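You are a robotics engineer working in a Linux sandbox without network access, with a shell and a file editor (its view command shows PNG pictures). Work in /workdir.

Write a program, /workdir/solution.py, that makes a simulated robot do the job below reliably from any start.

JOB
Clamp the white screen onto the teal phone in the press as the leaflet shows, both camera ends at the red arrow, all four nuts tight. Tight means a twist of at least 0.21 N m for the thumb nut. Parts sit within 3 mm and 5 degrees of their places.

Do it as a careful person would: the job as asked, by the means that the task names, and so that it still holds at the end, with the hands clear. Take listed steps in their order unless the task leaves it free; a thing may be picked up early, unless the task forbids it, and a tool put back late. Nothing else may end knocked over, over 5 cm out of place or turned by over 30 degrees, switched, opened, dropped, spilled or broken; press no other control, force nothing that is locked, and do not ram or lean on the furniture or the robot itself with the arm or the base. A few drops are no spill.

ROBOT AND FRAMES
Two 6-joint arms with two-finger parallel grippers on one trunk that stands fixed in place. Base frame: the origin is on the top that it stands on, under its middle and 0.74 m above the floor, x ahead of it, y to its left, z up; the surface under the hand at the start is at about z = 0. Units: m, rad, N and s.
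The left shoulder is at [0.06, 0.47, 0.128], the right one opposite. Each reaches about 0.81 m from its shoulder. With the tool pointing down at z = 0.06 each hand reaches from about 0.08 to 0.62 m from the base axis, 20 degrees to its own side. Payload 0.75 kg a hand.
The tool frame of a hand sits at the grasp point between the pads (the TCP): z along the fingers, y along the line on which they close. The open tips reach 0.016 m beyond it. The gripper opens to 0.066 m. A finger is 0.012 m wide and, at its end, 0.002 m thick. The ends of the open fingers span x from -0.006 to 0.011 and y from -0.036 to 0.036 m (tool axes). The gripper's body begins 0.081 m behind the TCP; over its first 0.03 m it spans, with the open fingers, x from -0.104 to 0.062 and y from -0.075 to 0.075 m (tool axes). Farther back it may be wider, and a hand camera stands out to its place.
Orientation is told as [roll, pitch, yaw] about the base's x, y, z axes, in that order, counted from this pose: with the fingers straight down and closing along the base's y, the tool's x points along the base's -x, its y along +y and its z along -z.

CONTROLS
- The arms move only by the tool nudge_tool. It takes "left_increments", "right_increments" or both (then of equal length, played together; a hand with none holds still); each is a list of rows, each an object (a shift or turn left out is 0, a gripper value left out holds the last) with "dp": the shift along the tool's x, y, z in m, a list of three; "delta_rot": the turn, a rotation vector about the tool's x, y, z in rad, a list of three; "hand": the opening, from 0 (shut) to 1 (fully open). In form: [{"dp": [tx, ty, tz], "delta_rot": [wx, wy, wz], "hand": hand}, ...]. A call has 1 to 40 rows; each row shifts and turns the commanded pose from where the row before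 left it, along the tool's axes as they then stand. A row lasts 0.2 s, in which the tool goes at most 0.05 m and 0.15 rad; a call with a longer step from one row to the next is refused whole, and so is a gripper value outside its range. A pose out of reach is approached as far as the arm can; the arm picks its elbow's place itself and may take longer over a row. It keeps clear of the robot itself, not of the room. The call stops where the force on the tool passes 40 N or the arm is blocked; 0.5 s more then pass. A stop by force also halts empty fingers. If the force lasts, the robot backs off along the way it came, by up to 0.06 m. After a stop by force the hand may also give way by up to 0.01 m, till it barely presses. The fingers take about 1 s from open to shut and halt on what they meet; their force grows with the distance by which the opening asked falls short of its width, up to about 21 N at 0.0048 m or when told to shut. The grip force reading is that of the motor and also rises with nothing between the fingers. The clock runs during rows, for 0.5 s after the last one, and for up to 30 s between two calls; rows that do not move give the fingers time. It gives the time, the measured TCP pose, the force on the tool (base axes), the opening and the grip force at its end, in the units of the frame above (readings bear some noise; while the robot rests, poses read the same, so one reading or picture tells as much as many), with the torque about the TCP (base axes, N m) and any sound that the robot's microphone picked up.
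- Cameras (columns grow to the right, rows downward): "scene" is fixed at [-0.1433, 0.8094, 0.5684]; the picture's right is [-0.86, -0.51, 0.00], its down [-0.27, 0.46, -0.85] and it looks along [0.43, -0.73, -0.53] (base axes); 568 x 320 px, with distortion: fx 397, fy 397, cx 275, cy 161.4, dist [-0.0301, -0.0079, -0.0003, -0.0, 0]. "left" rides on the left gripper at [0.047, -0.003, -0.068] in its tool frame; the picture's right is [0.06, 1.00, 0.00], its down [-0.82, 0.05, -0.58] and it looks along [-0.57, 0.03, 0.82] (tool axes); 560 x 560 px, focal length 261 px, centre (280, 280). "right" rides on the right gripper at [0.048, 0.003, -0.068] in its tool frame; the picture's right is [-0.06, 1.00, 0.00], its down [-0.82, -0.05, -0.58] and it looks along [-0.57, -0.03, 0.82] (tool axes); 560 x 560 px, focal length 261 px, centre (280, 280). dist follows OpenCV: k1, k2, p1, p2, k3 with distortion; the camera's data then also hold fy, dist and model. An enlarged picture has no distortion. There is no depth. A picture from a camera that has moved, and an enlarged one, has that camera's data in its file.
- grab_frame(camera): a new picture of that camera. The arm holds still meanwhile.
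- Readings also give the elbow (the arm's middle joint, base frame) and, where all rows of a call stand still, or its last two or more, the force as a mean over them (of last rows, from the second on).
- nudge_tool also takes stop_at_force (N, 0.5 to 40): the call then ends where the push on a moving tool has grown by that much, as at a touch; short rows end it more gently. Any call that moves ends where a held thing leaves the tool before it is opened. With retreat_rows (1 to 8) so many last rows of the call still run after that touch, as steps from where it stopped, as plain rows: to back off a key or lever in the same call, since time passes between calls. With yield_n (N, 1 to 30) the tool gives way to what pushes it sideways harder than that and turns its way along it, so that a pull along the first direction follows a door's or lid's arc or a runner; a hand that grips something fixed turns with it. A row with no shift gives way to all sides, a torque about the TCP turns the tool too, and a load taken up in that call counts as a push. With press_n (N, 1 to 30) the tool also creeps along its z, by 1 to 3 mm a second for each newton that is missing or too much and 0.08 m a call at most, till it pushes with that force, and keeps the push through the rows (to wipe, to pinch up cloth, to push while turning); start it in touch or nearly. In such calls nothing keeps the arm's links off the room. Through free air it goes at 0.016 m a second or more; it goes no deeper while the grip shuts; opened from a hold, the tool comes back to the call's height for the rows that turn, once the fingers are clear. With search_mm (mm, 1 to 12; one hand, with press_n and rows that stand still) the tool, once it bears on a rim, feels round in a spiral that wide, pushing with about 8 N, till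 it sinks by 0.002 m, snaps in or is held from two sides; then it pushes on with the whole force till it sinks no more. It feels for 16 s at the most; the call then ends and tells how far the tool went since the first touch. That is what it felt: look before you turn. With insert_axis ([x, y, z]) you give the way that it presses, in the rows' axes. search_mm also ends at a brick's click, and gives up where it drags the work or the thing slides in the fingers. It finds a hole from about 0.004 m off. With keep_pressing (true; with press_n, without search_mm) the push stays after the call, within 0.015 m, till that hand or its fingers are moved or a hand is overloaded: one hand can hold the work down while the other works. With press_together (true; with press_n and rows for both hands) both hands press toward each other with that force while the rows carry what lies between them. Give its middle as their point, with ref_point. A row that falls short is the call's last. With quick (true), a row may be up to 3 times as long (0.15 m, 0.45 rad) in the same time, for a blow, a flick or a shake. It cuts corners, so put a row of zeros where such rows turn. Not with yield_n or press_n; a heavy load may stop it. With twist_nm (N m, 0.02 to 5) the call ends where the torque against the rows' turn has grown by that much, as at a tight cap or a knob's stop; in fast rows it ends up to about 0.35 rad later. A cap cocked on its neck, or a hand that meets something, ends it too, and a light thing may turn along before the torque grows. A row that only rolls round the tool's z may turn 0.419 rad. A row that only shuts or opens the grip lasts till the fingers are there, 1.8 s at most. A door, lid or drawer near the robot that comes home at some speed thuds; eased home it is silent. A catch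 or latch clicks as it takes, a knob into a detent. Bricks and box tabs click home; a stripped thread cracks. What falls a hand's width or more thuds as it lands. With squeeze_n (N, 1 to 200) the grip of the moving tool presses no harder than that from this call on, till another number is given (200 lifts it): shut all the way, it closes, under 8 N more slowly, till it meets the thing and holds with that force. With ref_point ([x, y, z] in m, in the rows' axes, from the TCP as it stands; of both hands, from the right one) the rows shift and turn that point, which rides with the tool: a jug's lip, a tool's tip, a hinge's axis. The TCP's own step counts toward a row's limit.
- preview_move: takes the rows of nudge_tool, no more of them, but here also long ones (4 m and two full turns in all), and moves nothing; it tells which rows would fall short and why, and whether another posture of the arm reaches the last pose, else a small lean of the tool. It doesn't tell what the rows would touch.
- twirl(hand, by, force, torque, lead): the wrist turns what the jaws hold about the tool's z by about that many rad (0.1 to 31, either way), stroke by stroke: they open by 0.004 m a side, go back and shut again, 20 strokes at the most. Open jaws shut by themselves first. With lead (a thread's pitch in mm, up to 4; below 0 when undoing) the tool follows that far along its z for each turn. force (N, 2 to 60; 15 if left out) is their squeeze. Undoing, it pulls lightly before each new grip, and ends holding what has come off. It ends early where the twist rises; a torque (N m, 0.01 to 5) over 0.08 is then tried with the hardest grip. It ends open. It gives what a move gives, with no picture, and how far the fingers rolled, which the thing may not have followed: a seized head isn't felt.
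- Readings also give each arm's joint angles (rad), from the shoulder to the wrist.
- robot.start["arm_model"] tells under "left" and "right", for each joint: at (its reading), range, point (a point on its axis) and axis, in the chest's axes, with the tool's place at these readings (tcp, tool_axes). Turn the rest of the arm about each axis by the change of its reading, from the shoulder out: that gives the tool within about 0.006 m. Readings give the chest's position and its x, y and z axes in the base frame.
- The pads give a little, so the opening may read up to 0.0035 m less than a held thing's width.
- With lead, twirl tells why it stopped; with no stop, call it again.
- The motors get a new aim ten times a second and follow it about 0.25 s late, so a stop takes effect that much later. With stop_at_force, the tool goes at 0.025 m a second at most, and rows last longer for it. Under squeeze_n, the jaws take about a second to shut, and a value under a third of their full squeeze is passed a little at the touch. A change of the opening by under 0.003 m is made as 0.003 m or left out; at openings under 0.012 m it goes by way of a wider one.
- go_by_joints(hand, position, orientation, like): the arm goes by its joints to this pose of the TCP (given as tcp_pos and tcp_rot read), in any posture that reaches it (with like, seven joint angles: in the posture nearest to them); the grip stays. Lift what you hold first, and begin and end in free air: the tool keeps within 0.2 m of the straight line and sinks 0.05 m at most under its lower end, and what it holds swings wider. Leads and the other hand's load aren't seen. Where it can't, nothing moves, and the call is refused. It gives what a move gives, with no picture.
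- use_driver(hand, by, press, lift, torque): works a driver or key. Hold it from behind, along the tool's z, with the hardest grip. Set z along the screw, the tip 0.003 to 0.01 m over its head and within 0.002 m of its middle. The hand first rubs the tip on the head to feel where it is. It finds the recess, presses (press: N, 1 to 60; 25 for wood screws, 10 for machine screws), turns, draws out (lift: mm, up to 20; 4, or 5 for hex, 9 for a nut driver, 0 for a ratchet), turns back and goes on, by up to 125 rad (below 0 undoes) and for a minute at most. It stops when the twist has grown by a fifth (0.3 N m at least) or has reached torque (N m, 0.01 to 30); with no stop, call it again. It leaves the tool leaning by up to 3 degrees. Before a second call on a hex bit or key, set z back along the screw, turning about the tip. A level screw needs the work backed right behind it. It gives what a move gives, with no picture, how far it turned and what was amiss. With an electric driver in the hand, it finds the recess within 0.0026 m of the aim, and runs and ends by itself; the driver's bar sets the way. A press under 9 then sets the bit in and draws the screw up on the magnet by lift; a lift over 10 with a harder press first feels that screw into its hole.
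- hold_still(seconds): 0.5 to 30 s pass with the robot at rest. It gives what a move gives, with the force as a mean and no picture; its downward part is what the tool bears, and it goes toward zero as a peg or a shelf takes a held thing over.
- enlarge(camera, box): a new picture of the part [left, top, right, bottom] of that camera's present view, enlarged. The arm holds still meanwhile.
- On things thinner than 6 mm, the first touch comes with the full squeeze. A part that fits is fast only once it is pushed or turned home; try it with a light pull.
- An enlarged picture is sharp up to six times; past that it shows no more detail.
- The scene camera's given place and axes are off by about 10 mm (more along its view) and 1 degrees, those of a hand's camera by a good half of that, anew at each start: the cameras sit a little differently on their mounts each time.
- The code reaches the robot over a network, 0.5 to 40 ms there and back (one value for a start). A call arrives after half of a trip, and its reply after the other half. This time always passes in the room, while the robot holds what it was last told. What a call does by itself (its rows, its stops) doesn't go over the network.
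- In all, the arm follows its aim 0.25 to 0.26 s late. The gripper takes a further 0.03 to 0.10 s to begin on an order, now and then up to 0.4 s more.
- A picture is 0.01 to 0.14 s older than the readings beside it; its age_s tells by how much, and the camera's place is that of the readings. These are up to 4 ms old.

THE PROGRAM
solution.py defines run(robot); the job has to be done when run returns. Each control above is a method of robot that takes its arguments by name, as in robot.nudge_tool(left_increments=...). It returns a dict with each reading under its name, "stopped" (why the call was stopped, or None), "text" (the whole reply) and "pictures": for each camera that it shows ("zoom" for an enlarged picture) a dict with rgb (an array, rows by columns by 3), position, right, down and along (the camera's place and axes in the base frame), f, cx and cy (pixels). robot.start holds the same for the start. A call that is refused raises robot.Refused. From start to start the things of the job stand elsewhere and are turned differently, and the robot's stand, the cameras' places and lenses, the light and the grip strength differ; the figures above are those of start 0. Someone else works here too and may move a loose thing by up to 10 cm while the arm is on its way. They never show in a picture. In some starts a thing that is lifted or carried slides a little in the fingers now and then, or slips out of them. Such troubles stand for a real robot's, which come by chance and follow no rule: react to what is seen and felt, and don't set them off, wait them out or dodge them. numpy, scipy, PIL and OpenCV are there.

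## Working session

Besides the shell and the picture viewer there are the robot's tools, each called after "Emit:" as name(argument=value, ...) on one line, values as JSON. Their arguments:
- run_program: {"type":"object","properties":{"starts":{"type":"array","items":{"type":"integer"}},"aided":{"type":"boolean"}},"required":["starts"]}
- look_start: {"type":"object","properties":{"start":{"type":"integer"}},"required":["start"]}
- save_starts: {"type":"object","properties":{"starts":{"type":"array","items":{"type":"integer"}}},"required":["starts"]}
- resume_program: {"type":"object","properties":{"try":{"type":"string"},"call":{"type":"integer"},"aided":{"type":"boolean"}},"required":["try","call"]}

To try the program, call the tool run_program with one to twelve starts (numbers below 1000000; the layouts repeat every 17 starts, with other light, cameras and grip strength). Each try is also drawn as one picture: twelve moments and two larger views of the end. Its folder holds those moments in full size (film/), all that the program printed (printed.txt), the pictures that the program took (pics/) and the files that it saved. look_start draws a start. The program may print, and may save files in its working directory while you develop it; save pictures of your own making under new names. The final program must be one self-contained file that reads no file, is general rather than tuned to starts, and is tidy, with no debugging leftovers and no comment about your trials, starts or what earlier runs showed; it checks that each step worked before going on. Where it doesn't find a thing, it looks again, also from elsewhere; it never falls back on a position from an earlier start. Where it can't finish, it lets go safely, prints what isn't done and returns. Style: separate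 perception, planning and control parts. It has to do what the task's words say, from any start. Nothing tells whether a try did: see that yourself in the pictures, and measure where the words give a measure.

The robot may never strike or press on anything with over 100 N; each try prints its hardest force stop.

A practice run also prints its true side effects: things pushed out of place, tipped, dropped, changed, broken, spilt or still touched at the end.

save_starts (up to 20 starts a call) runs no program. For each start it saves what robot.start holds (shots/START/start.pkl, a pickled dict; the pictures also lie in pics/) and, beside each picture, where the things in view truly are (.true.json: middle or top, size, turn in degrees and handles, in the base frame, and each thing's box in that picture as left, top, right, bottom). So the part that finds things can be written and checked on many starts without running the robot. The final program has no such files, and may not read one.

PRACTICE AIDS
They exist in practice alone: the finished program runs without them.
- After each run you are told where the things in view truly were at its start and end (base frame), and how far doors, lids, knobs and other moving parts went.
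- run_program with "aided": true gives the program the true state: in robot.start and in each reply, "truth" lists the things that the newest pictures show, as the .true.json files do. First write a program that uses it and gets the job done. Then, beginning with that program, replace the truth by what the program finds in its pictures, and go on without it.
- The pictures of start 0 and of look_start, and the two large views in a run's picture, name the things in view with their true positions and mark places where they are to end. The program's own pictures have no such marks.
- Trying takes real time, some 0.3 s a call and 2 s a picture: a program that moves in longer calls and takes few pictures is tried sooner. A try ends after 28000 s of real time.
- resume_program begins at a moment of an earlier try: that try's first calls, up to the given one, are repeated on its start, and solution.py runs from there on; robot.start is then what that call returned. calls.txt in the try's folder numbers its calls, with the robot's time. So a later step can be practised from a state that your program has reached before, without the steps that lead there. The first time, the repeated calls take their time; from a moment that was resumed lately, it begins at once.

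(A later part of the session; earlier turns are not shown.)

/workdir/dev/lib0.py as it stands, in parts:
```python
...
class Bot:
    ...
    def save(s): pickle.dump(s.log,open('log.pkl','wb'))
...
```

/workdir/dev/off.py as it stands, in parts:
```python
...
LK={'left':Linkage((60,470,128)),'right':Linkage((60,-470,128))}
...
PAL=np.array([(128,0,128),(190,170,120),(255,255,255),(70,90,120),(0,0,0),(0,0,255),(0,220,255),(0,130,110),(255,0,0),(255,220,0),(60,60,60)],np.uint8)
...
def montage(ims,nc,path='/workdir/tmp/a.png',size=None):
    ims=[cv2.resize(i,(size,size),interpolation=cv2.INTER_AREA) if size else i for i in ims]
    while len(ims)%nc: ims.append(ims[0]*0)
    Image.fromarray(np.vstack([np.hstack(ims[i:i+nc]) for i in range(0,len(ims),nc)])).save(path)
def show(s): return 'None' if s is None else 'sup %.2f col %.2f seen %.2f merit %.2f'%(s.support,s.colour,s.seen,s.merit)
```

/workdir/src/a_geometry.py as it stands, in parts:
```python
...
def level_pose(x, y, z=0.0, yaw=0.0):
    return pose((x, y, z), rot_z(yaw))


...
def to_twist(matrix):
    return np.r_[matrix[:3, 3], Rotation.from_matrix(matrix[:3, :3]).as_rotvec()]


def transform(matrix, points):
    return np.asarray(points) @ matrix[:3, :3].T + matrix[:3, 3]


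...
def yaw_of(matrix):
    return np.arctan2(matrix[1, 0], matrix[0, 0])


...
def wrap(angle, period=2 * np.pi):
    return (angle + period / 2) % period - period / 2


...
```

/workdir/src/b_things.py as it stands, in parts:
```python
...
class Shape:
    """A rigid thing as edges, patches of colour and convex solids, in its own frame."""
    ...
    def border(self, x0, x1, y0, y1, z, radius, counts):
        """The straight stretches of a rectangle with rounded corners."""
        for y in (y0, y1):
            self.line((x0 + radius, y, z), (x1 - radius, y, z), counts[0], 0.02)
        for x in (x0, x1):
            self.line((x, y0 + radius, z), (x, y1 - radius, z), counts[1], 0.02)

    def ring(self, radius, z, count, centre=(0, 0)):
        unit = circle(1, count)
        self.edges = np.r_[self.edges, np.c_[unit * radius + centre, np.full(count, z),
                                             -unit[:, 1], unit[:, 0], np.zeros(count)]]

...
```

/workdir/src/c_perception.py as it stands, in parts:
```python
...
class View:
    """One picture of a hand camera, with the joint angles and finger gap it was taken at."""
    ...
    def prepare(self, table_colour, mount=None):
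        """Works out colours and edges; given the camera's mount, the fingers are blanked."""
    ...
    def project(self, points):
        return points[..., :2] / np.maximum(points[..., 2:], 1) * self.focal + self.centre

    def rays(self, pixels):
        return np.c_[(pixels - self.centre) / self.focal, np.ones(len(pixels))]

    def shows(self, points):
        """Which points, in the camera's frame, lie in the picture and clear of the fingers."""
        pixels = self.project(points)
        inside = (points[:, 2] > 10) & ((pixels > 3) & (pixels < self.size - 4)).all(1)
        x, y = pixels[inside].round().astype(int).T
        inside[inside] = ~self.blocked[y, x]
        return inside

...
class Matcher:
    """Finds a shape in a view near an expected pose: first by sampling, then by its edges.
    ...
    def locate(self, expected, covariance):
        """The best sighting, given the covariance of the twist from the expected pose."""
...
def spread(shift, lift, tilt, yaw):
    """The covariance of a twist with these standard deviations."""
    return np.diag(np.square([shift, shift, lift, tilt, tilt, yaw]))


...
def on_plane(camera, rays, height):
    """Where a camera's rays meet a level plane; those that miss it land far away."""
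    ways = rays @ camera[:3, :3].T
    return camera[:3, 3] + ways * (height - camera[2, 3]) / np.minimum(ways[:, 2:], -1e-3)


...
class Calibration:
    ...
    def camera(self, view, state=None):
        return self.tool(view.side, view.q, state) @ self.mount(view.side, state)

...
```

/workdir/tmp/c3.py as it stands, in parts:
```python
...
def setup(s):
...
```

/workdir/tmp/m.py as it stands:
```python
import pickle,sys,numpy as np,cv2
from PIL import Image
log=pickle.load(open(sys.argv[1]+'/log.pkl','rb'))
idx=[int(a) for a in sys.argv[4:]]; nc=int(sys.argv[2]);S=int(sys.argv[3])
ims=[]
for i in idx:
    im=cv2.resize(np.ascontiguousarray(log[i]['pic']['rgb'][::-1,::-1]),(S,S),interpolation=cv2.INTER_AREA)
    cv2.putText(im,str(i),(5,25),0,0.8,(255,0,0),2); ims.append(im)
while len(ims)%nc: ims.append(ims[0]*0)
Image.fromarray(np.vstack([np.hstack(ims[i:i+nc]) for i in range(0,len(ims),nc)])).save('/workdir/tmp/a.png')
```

View /workdir/tmp/a.png

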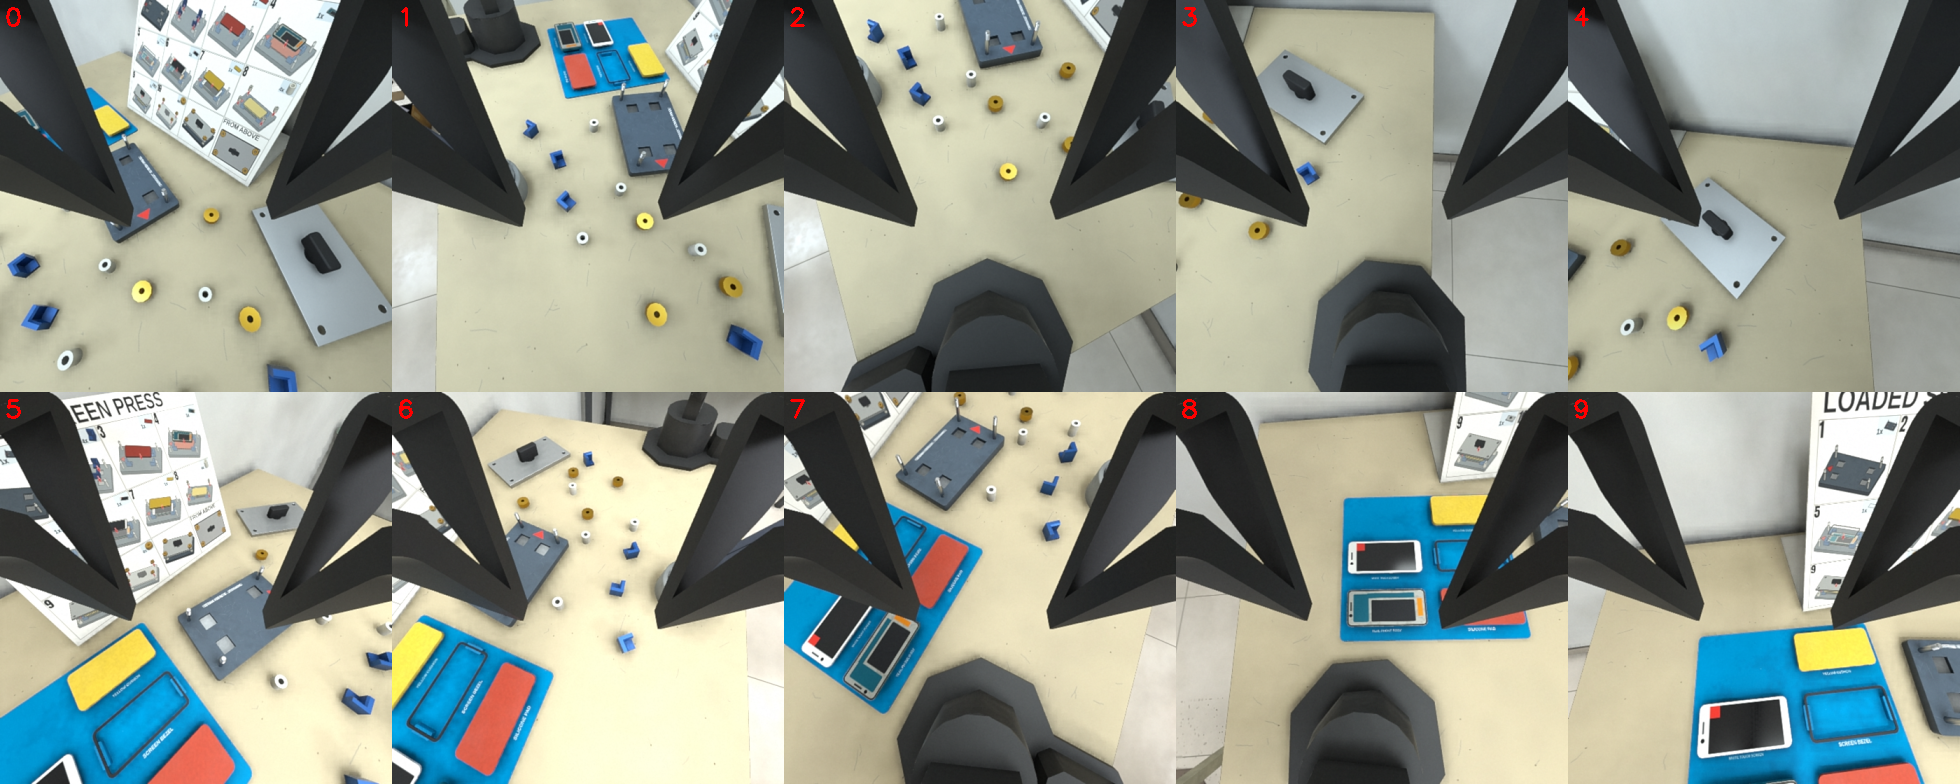

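```bash
cd /workdir && cat > tmp/d1.py <<'E'
exec(open('/workdir/dev/off.py').read())
import json
for s in range(17):
    tr={}
    for f in glob.glob(f'shots/{s}/**/*.true.json',recursive=True):
        j=json.load(open(f))
        if s==0 and 'scene' in f: print(str(j)[:400])
        for t in (j if isinstance(j,list) else j.get('things',[])): tr[(t['name'],tuple(t['centre']))]=t
    b=[t for t in tr.values() if t['name']=='press base']
    if not b: print(s,'no base');continue
    b=b[0];B=level_pose(b['centre'][0]*1e3,b['centre'][1]*1e3,0,np.radians(b['yaw']))
    o='%2d base %4.0f %4.0f %4.0f'%(s,*B[:2,3],b['yaw'])
    for a in LK:
        d=B[:2,3]-LK[a].shoulder[:2];o+=' | %s r %.0f alpha %.0f'%(a[0],norm(d),abs(np.degrees(wrap(np.arctan2(d[1],d[0])-yaw_of(B)-np.pi/2,np.pi))))
    for nm,P in(('pocket',POCKET),('stud',STUD)):
        o+=' | '+nm+' '+' '.join('%.0f/%.0f'%tuple(norm(transform(B,[*(P*c),0])[:2]-LK[a].shoulder[:2]) for a in LK) for c in CORNERS)
    p=[t for t in tr.values() if t['name']=='pressure plate']
    if p: o+=' | plate %.0f %.0f %.0f'%(p[0]['centre'][0]*1e3,p[0]['centre'][1]*1e3,p[0]['yaw'])
    print(o)
E
python tmp/d1.py
```

```text
{'time_s': 0.0, 'things': [{'name': 'press base', 'centre': [0.401, 0.031, 0.028], 'size': [0.204, 0.128, 0.056], 'yaw': -96.0, 'tilt': 0, 'foot_top_z': [0.0, 0.056], 'box': [206, 125, 289, 173]}, {'name': 'silicone pad', 'centre': [0.24, 0.275, 0.013], 'size': [0.124, 0.058, 0.004], 'yaw': -96.0, 'tilt': 0, 'foot_top_z': [0.011, 0.015], 'box': [217, 199, 252, 238]}, {'name': 'teal phone body', 'c
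 0 base  401   31  -96 | l r 556 alpha 46 | r r 606 alpha 62 | pocket 616/569 535/669 497/647 583/543 | stud 650/558 534/704 463/665 593/508 | plate 512 -318 25
 1 base  295  -46  107 | l r 567 alpha 83 | r r 485 alpha 44 | pocket 506/511 622/427 628/466 513/544 | stud 477/520 649/393 659/468 491/578 | plate 470 -290 -90
 2 base  365  -20  -90 | l r 577 alpha 58 | r r 544 alpha 56 | pocket 640/512 544/606 514/580 616/481 | stud 675/506 535/641 480/595 632/447 | plate 454 -275 -87
 3 base  302  -53  134 | l r 576 alpha 71 | r r 482 alpha 16 | pocket 531/478 640/445 625/495 513/525 | stud 515/471 673/420 646/512 480/554 | plate 566 -398 125
 4 base  392  -68  -90 | l r 632 alpha 58 | r r 521 alpha 50 | pocket 695/496 598/583 569/553 671/461 | stud 730/493 589/617 535/566 686/426 | plate 470 -290 -90
 5 base  256  -12 -165 | l r 520 alpha 7 | r r 498 alpha 38 | pocket 542/443 555/518 506/555 491/486 | stud 563/411 582/524 494/589 471/491 | plate 512 -380 -3
 6 base  365  -30  -90 | l r 586 alpha 59 | r r 535 alpha 55 | pocket 649/505 552/598 523/571 624/473 | stud 683/498 543/632 488/586 641/439 | plate 589 -363 163
 7 base  300  -32   -5 | l r 556 alpha 31 | r r 499 alpha 24 | pocket 568/548 506/503 552/455 609/504 | stud 569/579 476/516 561/427 642/501 | plate 527 -294 -173
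 8 base  339   80  -96 | l r 480 alpha 48 | r r 617 alpha 69 | pocket 540/573 456/680 420/664 510/553 | stud 575/558 455/714 385/685 521/520 | plate 461 -181 -87
 9 base  236  -51  -83 | l r 550 alpha 78 | r r 454 alpha 60 | pocket 612/420 499/518 488/495 603/391 | stud 644/411 479/552 457/513 628/357 | plate 470 -290 -90
10 base  364   68 -110 | l r 504 alpha 33 | r r 618 alpha 81 | pocket 558/566 498/680 452/672 518/556 | stud 591/544 505/711 421/698 521/526 | plate 445 -250 -180
11 base  361  -32   90 | l r 585 alpha 59 | r r 531 alpha 56 | pocket 522/568 624/469 648/501 551/594 | stud 488/583 641/435 683/494 542/629 | plate 470 -290 -90
12 base  382   61  -72 | l r 521 alpha 70 | r r 621 alpha 41 | pocket 584/605 477/679 457/643 568/564 | stud 617/607 461/713 424/649 590/531 | plate 461 -223 -94
13 base  443  -35   95 | l r 634 alpha 58 | r r 580 alpha 44 | pocket 571/604 672/522 697/561 600/639 | stud 536/613 687/488 731/561 592/673 | plate 448 -282 -92
14 base  355  -71   91 | l r 616 alpha 62 | r r 496 alpha 53 | pocket 553/530 658/435 680/469 578/558 | stud 519/544 676/400 714/464 567/593 | plate 470 -290 -90
15 base  321   48   80 | l r 496 alpha 48 | r r 580 alpha 73 | pocket 436/630 526/517 557/533 473/643 | stud 402/653 538/485 592/515 472/676 | plate 452 -282 60
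16 base  398    0   -2 | l r 579 alpha 38 | r r 579 alpha 34 | pocket 598/633 524/571 567/527 635/594 | stud 603/667 491/578 571/495 669/596 | plate 441 -250 -87
```

```bash
cd /workdir && cat > tmp/d2.py <<'E'
exec(open('/workdir/tmp/c3.py').read().split("if __name__")[0])
W,cal,V,tr,ok,u=setup(101)
ims=[]
for s in (101,103):
    W,cal,V,tr,ok,u=setup(s)
    for k in (0,5,9): ims.append(np.ascontiguousarray(V[k].rgb[::-1,::-1]))
montage(ims,3)
E
python tmp/d2.py; ls runs/003_start0/pics | head -30
```

```text
000_left.json
000_left.png
000_right.json
000_right.png
000_scene.json
000_scene.png
003_right.json
003_right.png
004_zoom.json
004_zoom.png
005_zoom.json
005_zoom.png
006_zoom.json
006_zoom.png
007_zoom.json
007_zoom.png
```

View /workdir/tmp/a.png

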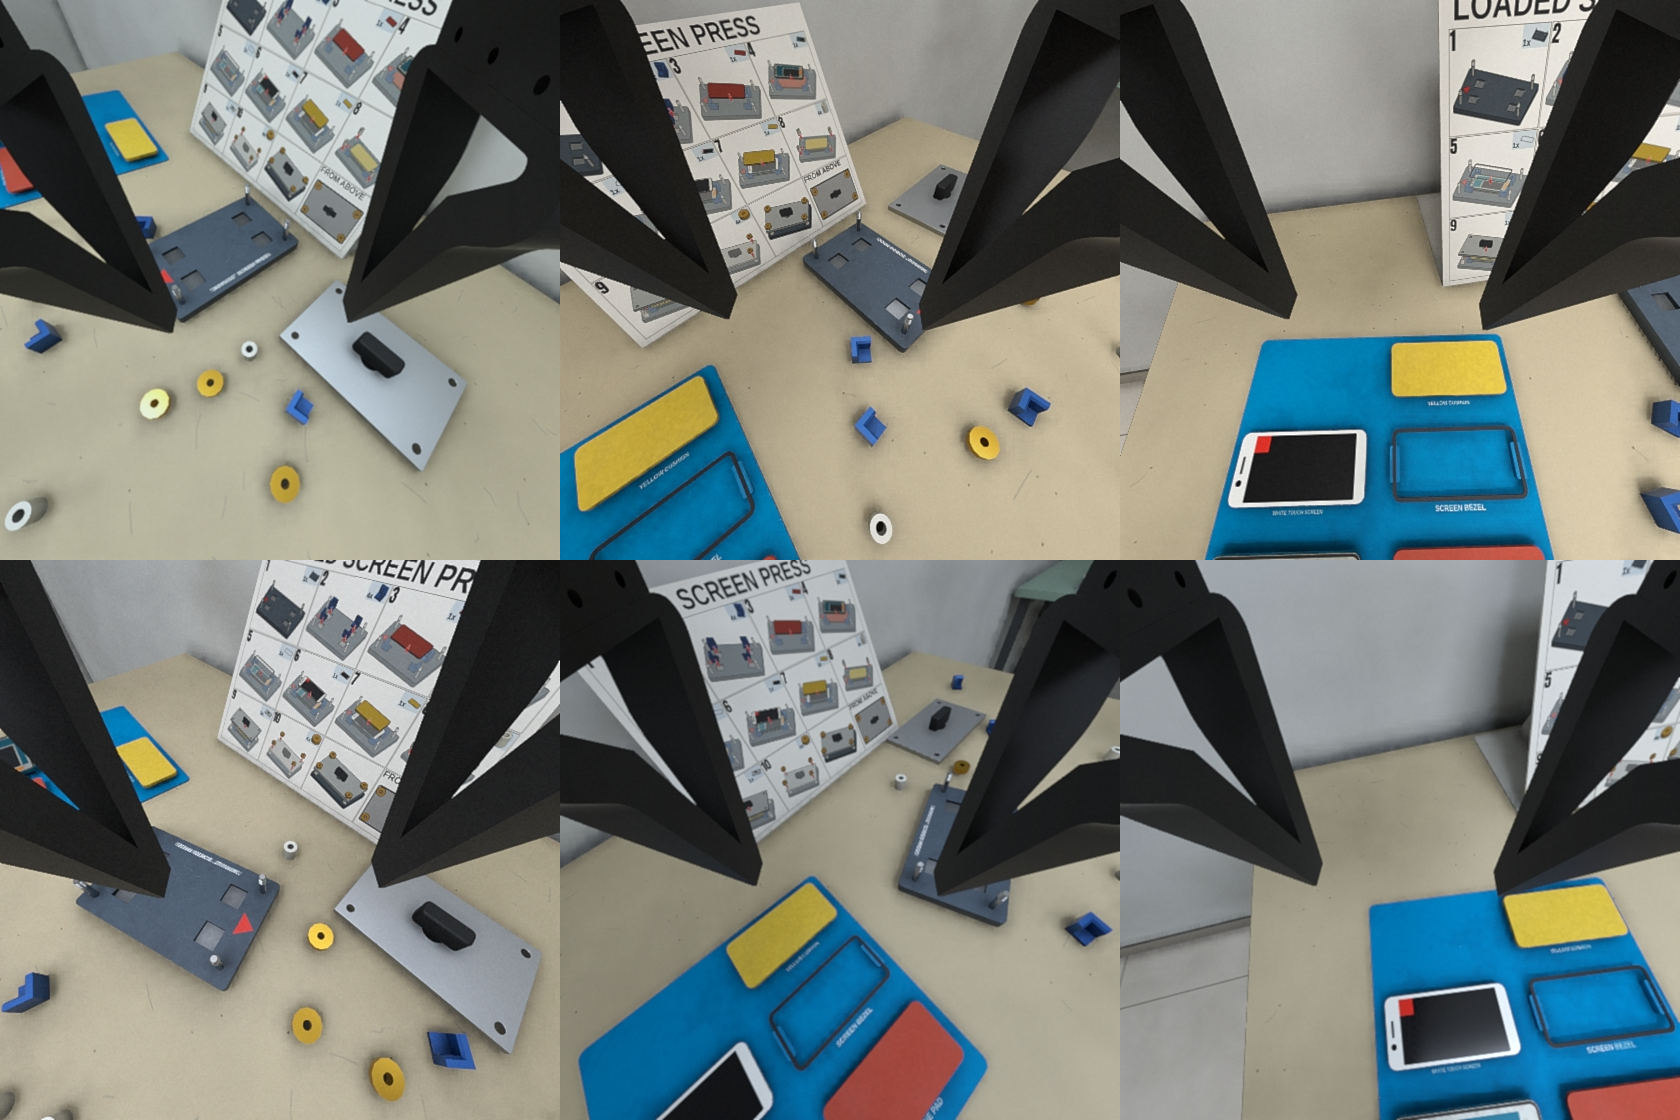

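```bash
cd /workdir && cat > tmp/d2.py <<'E'
exec(open('/workdir/tmp/c3.py').read().split("if __name__")[0])
from scipy.optimize import minimize
W,cal,V,tr,ok,u=setup(101)
def gp(k,x,y): return on_plane(cal.camera(V[k]),V[k].rays(np.array([[559.-x,559.-y]])),0)[0]
print(gp(0,191,132),gp(5,83,346),gp(9,324,285),gp(0,343,256),gp(5,305,203))
A=(gp(5,83,346)+gp(9,324,285))/2;B=(gp(0,343,256)+gp(5,305,203))/2;print(norm(A-B))
def rect(k,lean,A,B,S=2):
    e=(B-A)/norm(B-A);n=np.cross([0,0,1],e);up=n*np.sin(lean)+np.array([0,0,1])*np.cos(lean)
    uu,vv=np.meshgrid(np.arange(-20,420,1/S),np.arange(320,-20,-1/S));X=A+uu[...,None]*e+vv[...,None]*up
    px=V[k].project(transform(inv(cal.camera(V[k])),X)).astype('f4')
    m=cv2.remap((~V[k].blocked).astype('u1'),px,None,0)>0
    return cv2.remap(V[k].rgb,px,None,cv2.INTER_CUBIC),m&(uu>10)&(uu<370)&(vv>10)&(vv<260)
for l in np.arange(10,40,2.):
    (a,m),(b,n)=rect(0,np.radians(l),A,B,1),rect(5,np.radians(l),A,B,1);m&=n
    print(l,round(np.corrcoef(a[m].mean(1),b[m].mean(1))[0,1],3),end='; ')
    if l==10 or np.corrcoef(a[m].mean(1),b[m].mean(1))[0,1]>best[0]: best=(np.corrcoef(a[m].mean(1),b[m].mean(1))[0,1],l)
montage([rect(k,np.radians(best[1]),A,B)[0] for k in (0,5)],2)
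E
python tmp/d2.py
```

```text
[545.56 288.67   0.  ] [546.01 284.08   0.  ] [543.64 280.7    0.  ] [ 539.45 -133.33    0.  ] [ 536.13 -141.25    0.  ]
419.73866635383206
10.0 0.452; 12.0 0.419; 14.0 0.422; 16.0 0.449; 18.0 0.49; 20.0 0.547; 22.0 0.623; 24.0 0.696; 26.0 0.783; 28.0 0.787; 30.0 0.634; 32.0 0.515; 34.0 0.426; 36.0 0.353; 38.0 0.299; 
```

View /workdir/tmp/a.png

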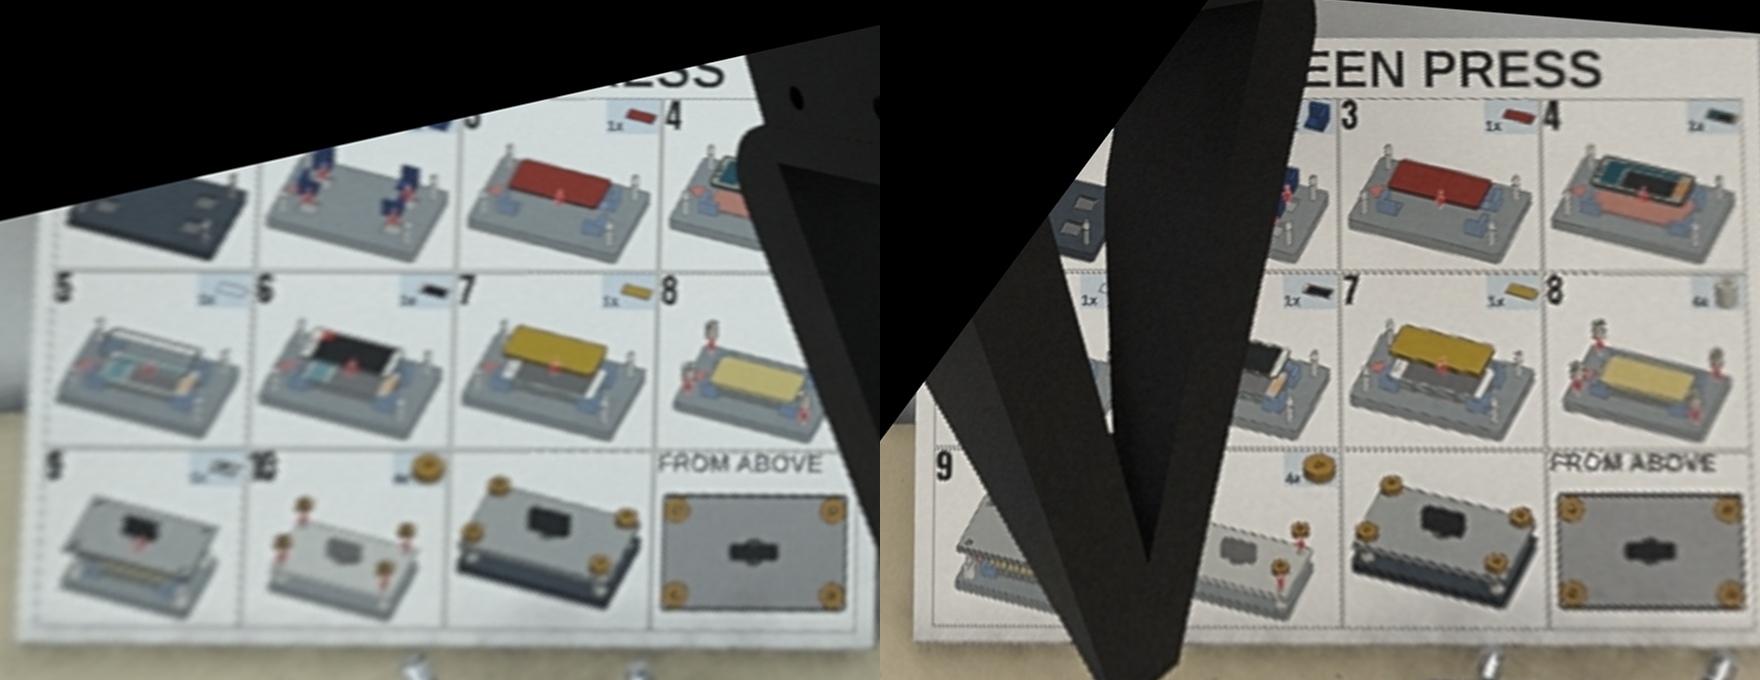

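```bash
cd /workdir && cat > tmp/d3.py <<'E'
exec(open('/workdir/tmp/c3.py').read().split("if __name__")[0])
ims=[]
for s in range(100,108):
    W,cal,V,tr,ok,u=setup(s);row=[]
    for nm,kind,n in (('screen bezel',BEZEL,2),('spacer sleeve',SLEEVE,4)):
        T=[t for t in tr if t['name']==nm];c=[]
        for t in T:
            X=np.array(t['centre'])*1e3;best=[]
            for v in V:
                p=transform(inv(cal.camera(v)),X[None])
                if v.shows(p)[0] and (abs(v.project(p)[0]-280)<245).all(): best.append((norm(p),v,v.project(p)[0],p[0,2]))
            best.sort(key=lambda b:b[0]);c+=best[:n//len(T) if nm=='screen bezel' else 1]
        for d,v,px,z in c[:n]:
            h=int(261*(kind.radius+18)/z)
            for im in (v.rgb,PAL[v.labels]): row.append(cv2.resize(cv2.getRectSubPix(im,(2*h,2*h),tuple(px.round()+.5)),(150,150),interpolation=cv2.INTER_NEAREST)[::-1,::-1])
        while len(row)<(4 if kind is BEZEL else 12): row.append(row[0]*0)
    ims+=row
montage(ims,12)
E
python tmp/d3.py; cp tmp/a.png tmp/b.png; python tmp/m.py runs/008_start9 3 560 21 22 23
```

```text
(no output)
```

View /workdir/tmp/b.png

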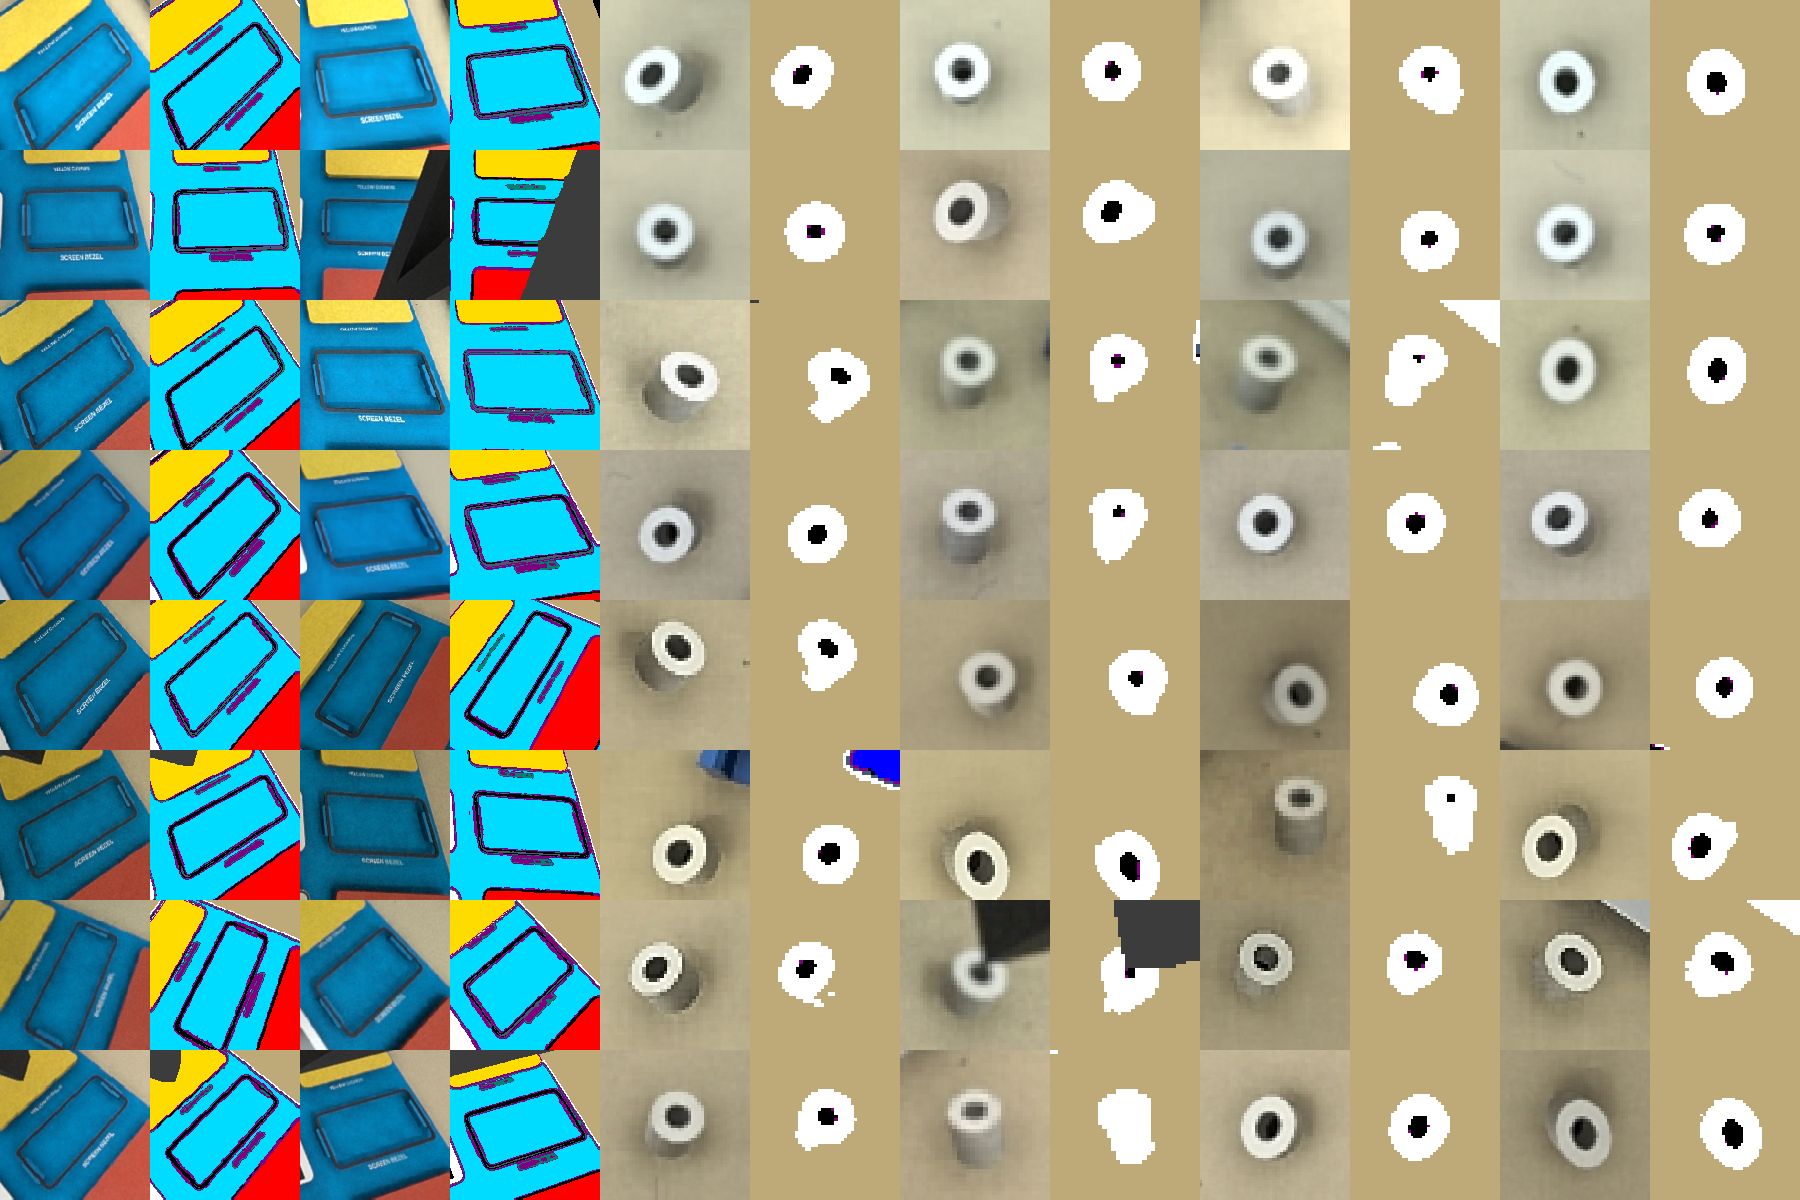

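View /workdir/tmp/a.png

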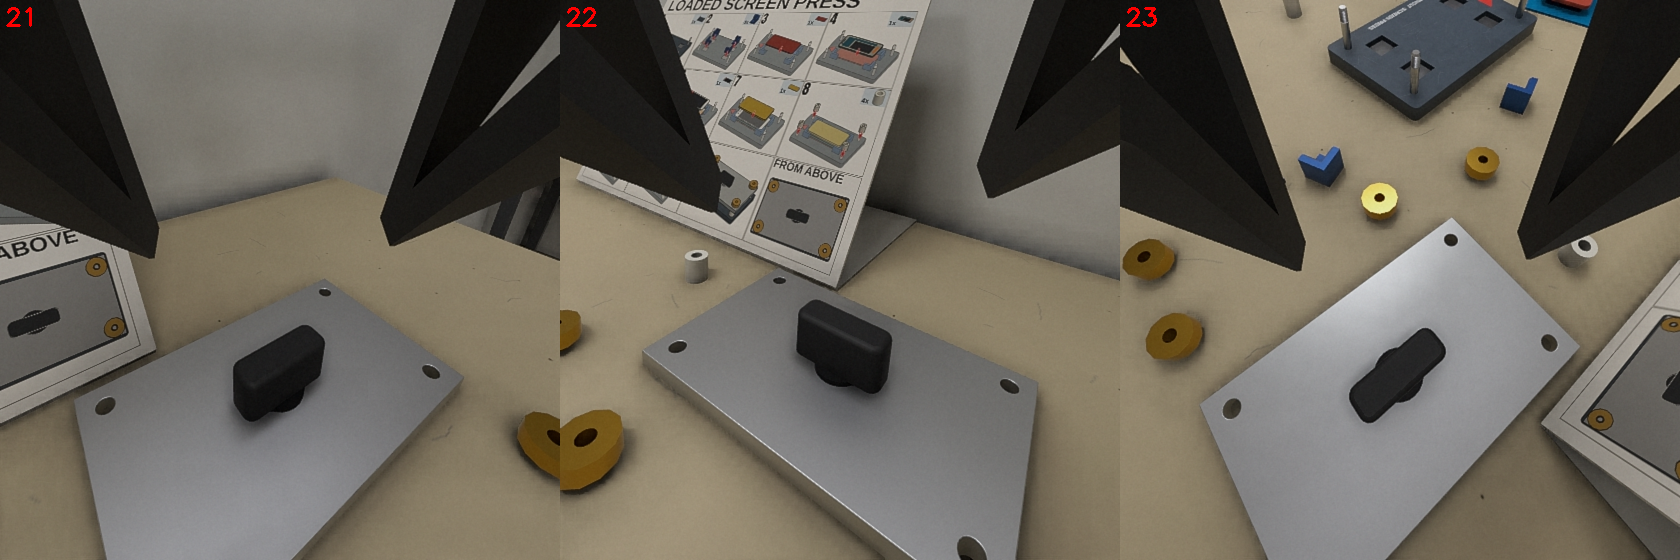

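```bash
cd /workdir && cat > tmp/d4.py <<'E'
exec(open('/workdir/dev/off.py').read())
log=pickle.load(open('runs/008_start9/log.pkl','rb'))
def mm(T): T=T.copy();T[:3,3]*=1e3;return T
def fit(i,kind):
    l=log[i];v=View(l['pic'],l['arm'],None,66).prepare(np.array([0.12,-0.25,np.log(135)]))
    Tc,To=mm(l['Tc']),mm(l['To']);To[2,3]=kind.rest
    sh=kind.shape
    if kind is PLATE:
        sh=Shape();sh.border(-100,100,-60,60,8,3,(36,22))
        for c in CORNERS: sh.ring(4.9,8,12,STUD*c)
    s=Matcher(v,sh).locate(inv(Tc)@To,spread(3,3,.02,.02));print(i,show(s),to_twist(inv(To)@Tc@s.place));return v,s.place
def rect(v,T,o,eu,ev,nu,nv,S):
    uu,vv=np.meshgrid(np.arange(0,nu,1/S),np.arange(nv,0,-1/S));X=np.array(o)+uu[...,None]*eu+vv[...,None]*ev
    im=cv2.remap(v.rgb,v.project(transform(T,X)).astype('f4'),None,cv2.INTER_CUBIC)
    im=(255*(im/255.)**.6).astype('u1');im[::10*S,::3]=(255,0,0);im[::3,::10*S]=(255,0,0);return im
X,Y,Z=np.eye(3);ims=[]
v,T=fit(22,PLATE);sy=np.sign(inv(T)[1,3]);print(inv(T)[:3,3])
ims+=[rect(v,T,(-40,sy*7,0),X,Z,80,50,6),rect(v,T,(-40,sy*60,-20),X,Z,80,50,6)]
v,T=fit(23,PLATE);ims+=[rect(v,T,(-40,-30,38),X,Y,80,50,6)]
top=np.hstack(ims);ims=[]
for i,k in((52,PHONE),(45,SCREEN)):
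    v,T=fit(i,k);ims.append(rect(v,T,(-70,-40,k.height),X,Y,144,80,5))
Image.fromarray(np.vstack([top,np.hstack(ims)])).save('tmp/a.png')
E
python tmp/d4.py
```

```text
22 sup 0.97 col 1.00 seen 0.91 merit 1.44 [ 0.62  0.42  2.04  0.01  0.   -0.  ]
[  86.29 -161.97  176.73]
23 sup 1.00 col 1.00 seen 0.84 merit 1.46 [ 0.46  0.3   1.27  0.    0.   -0.  ]
52 sup 0.78 col 0.77 seen 1.00 merit 1.16 [ 0.96  2.78 -1.05 -0.   -0.02 -0.  ]
45 sup 1.00 col 0.91 seen 1.00 merit 1.45 [ 1.78  3.09  0.62  0.    0.   -0.01]
```

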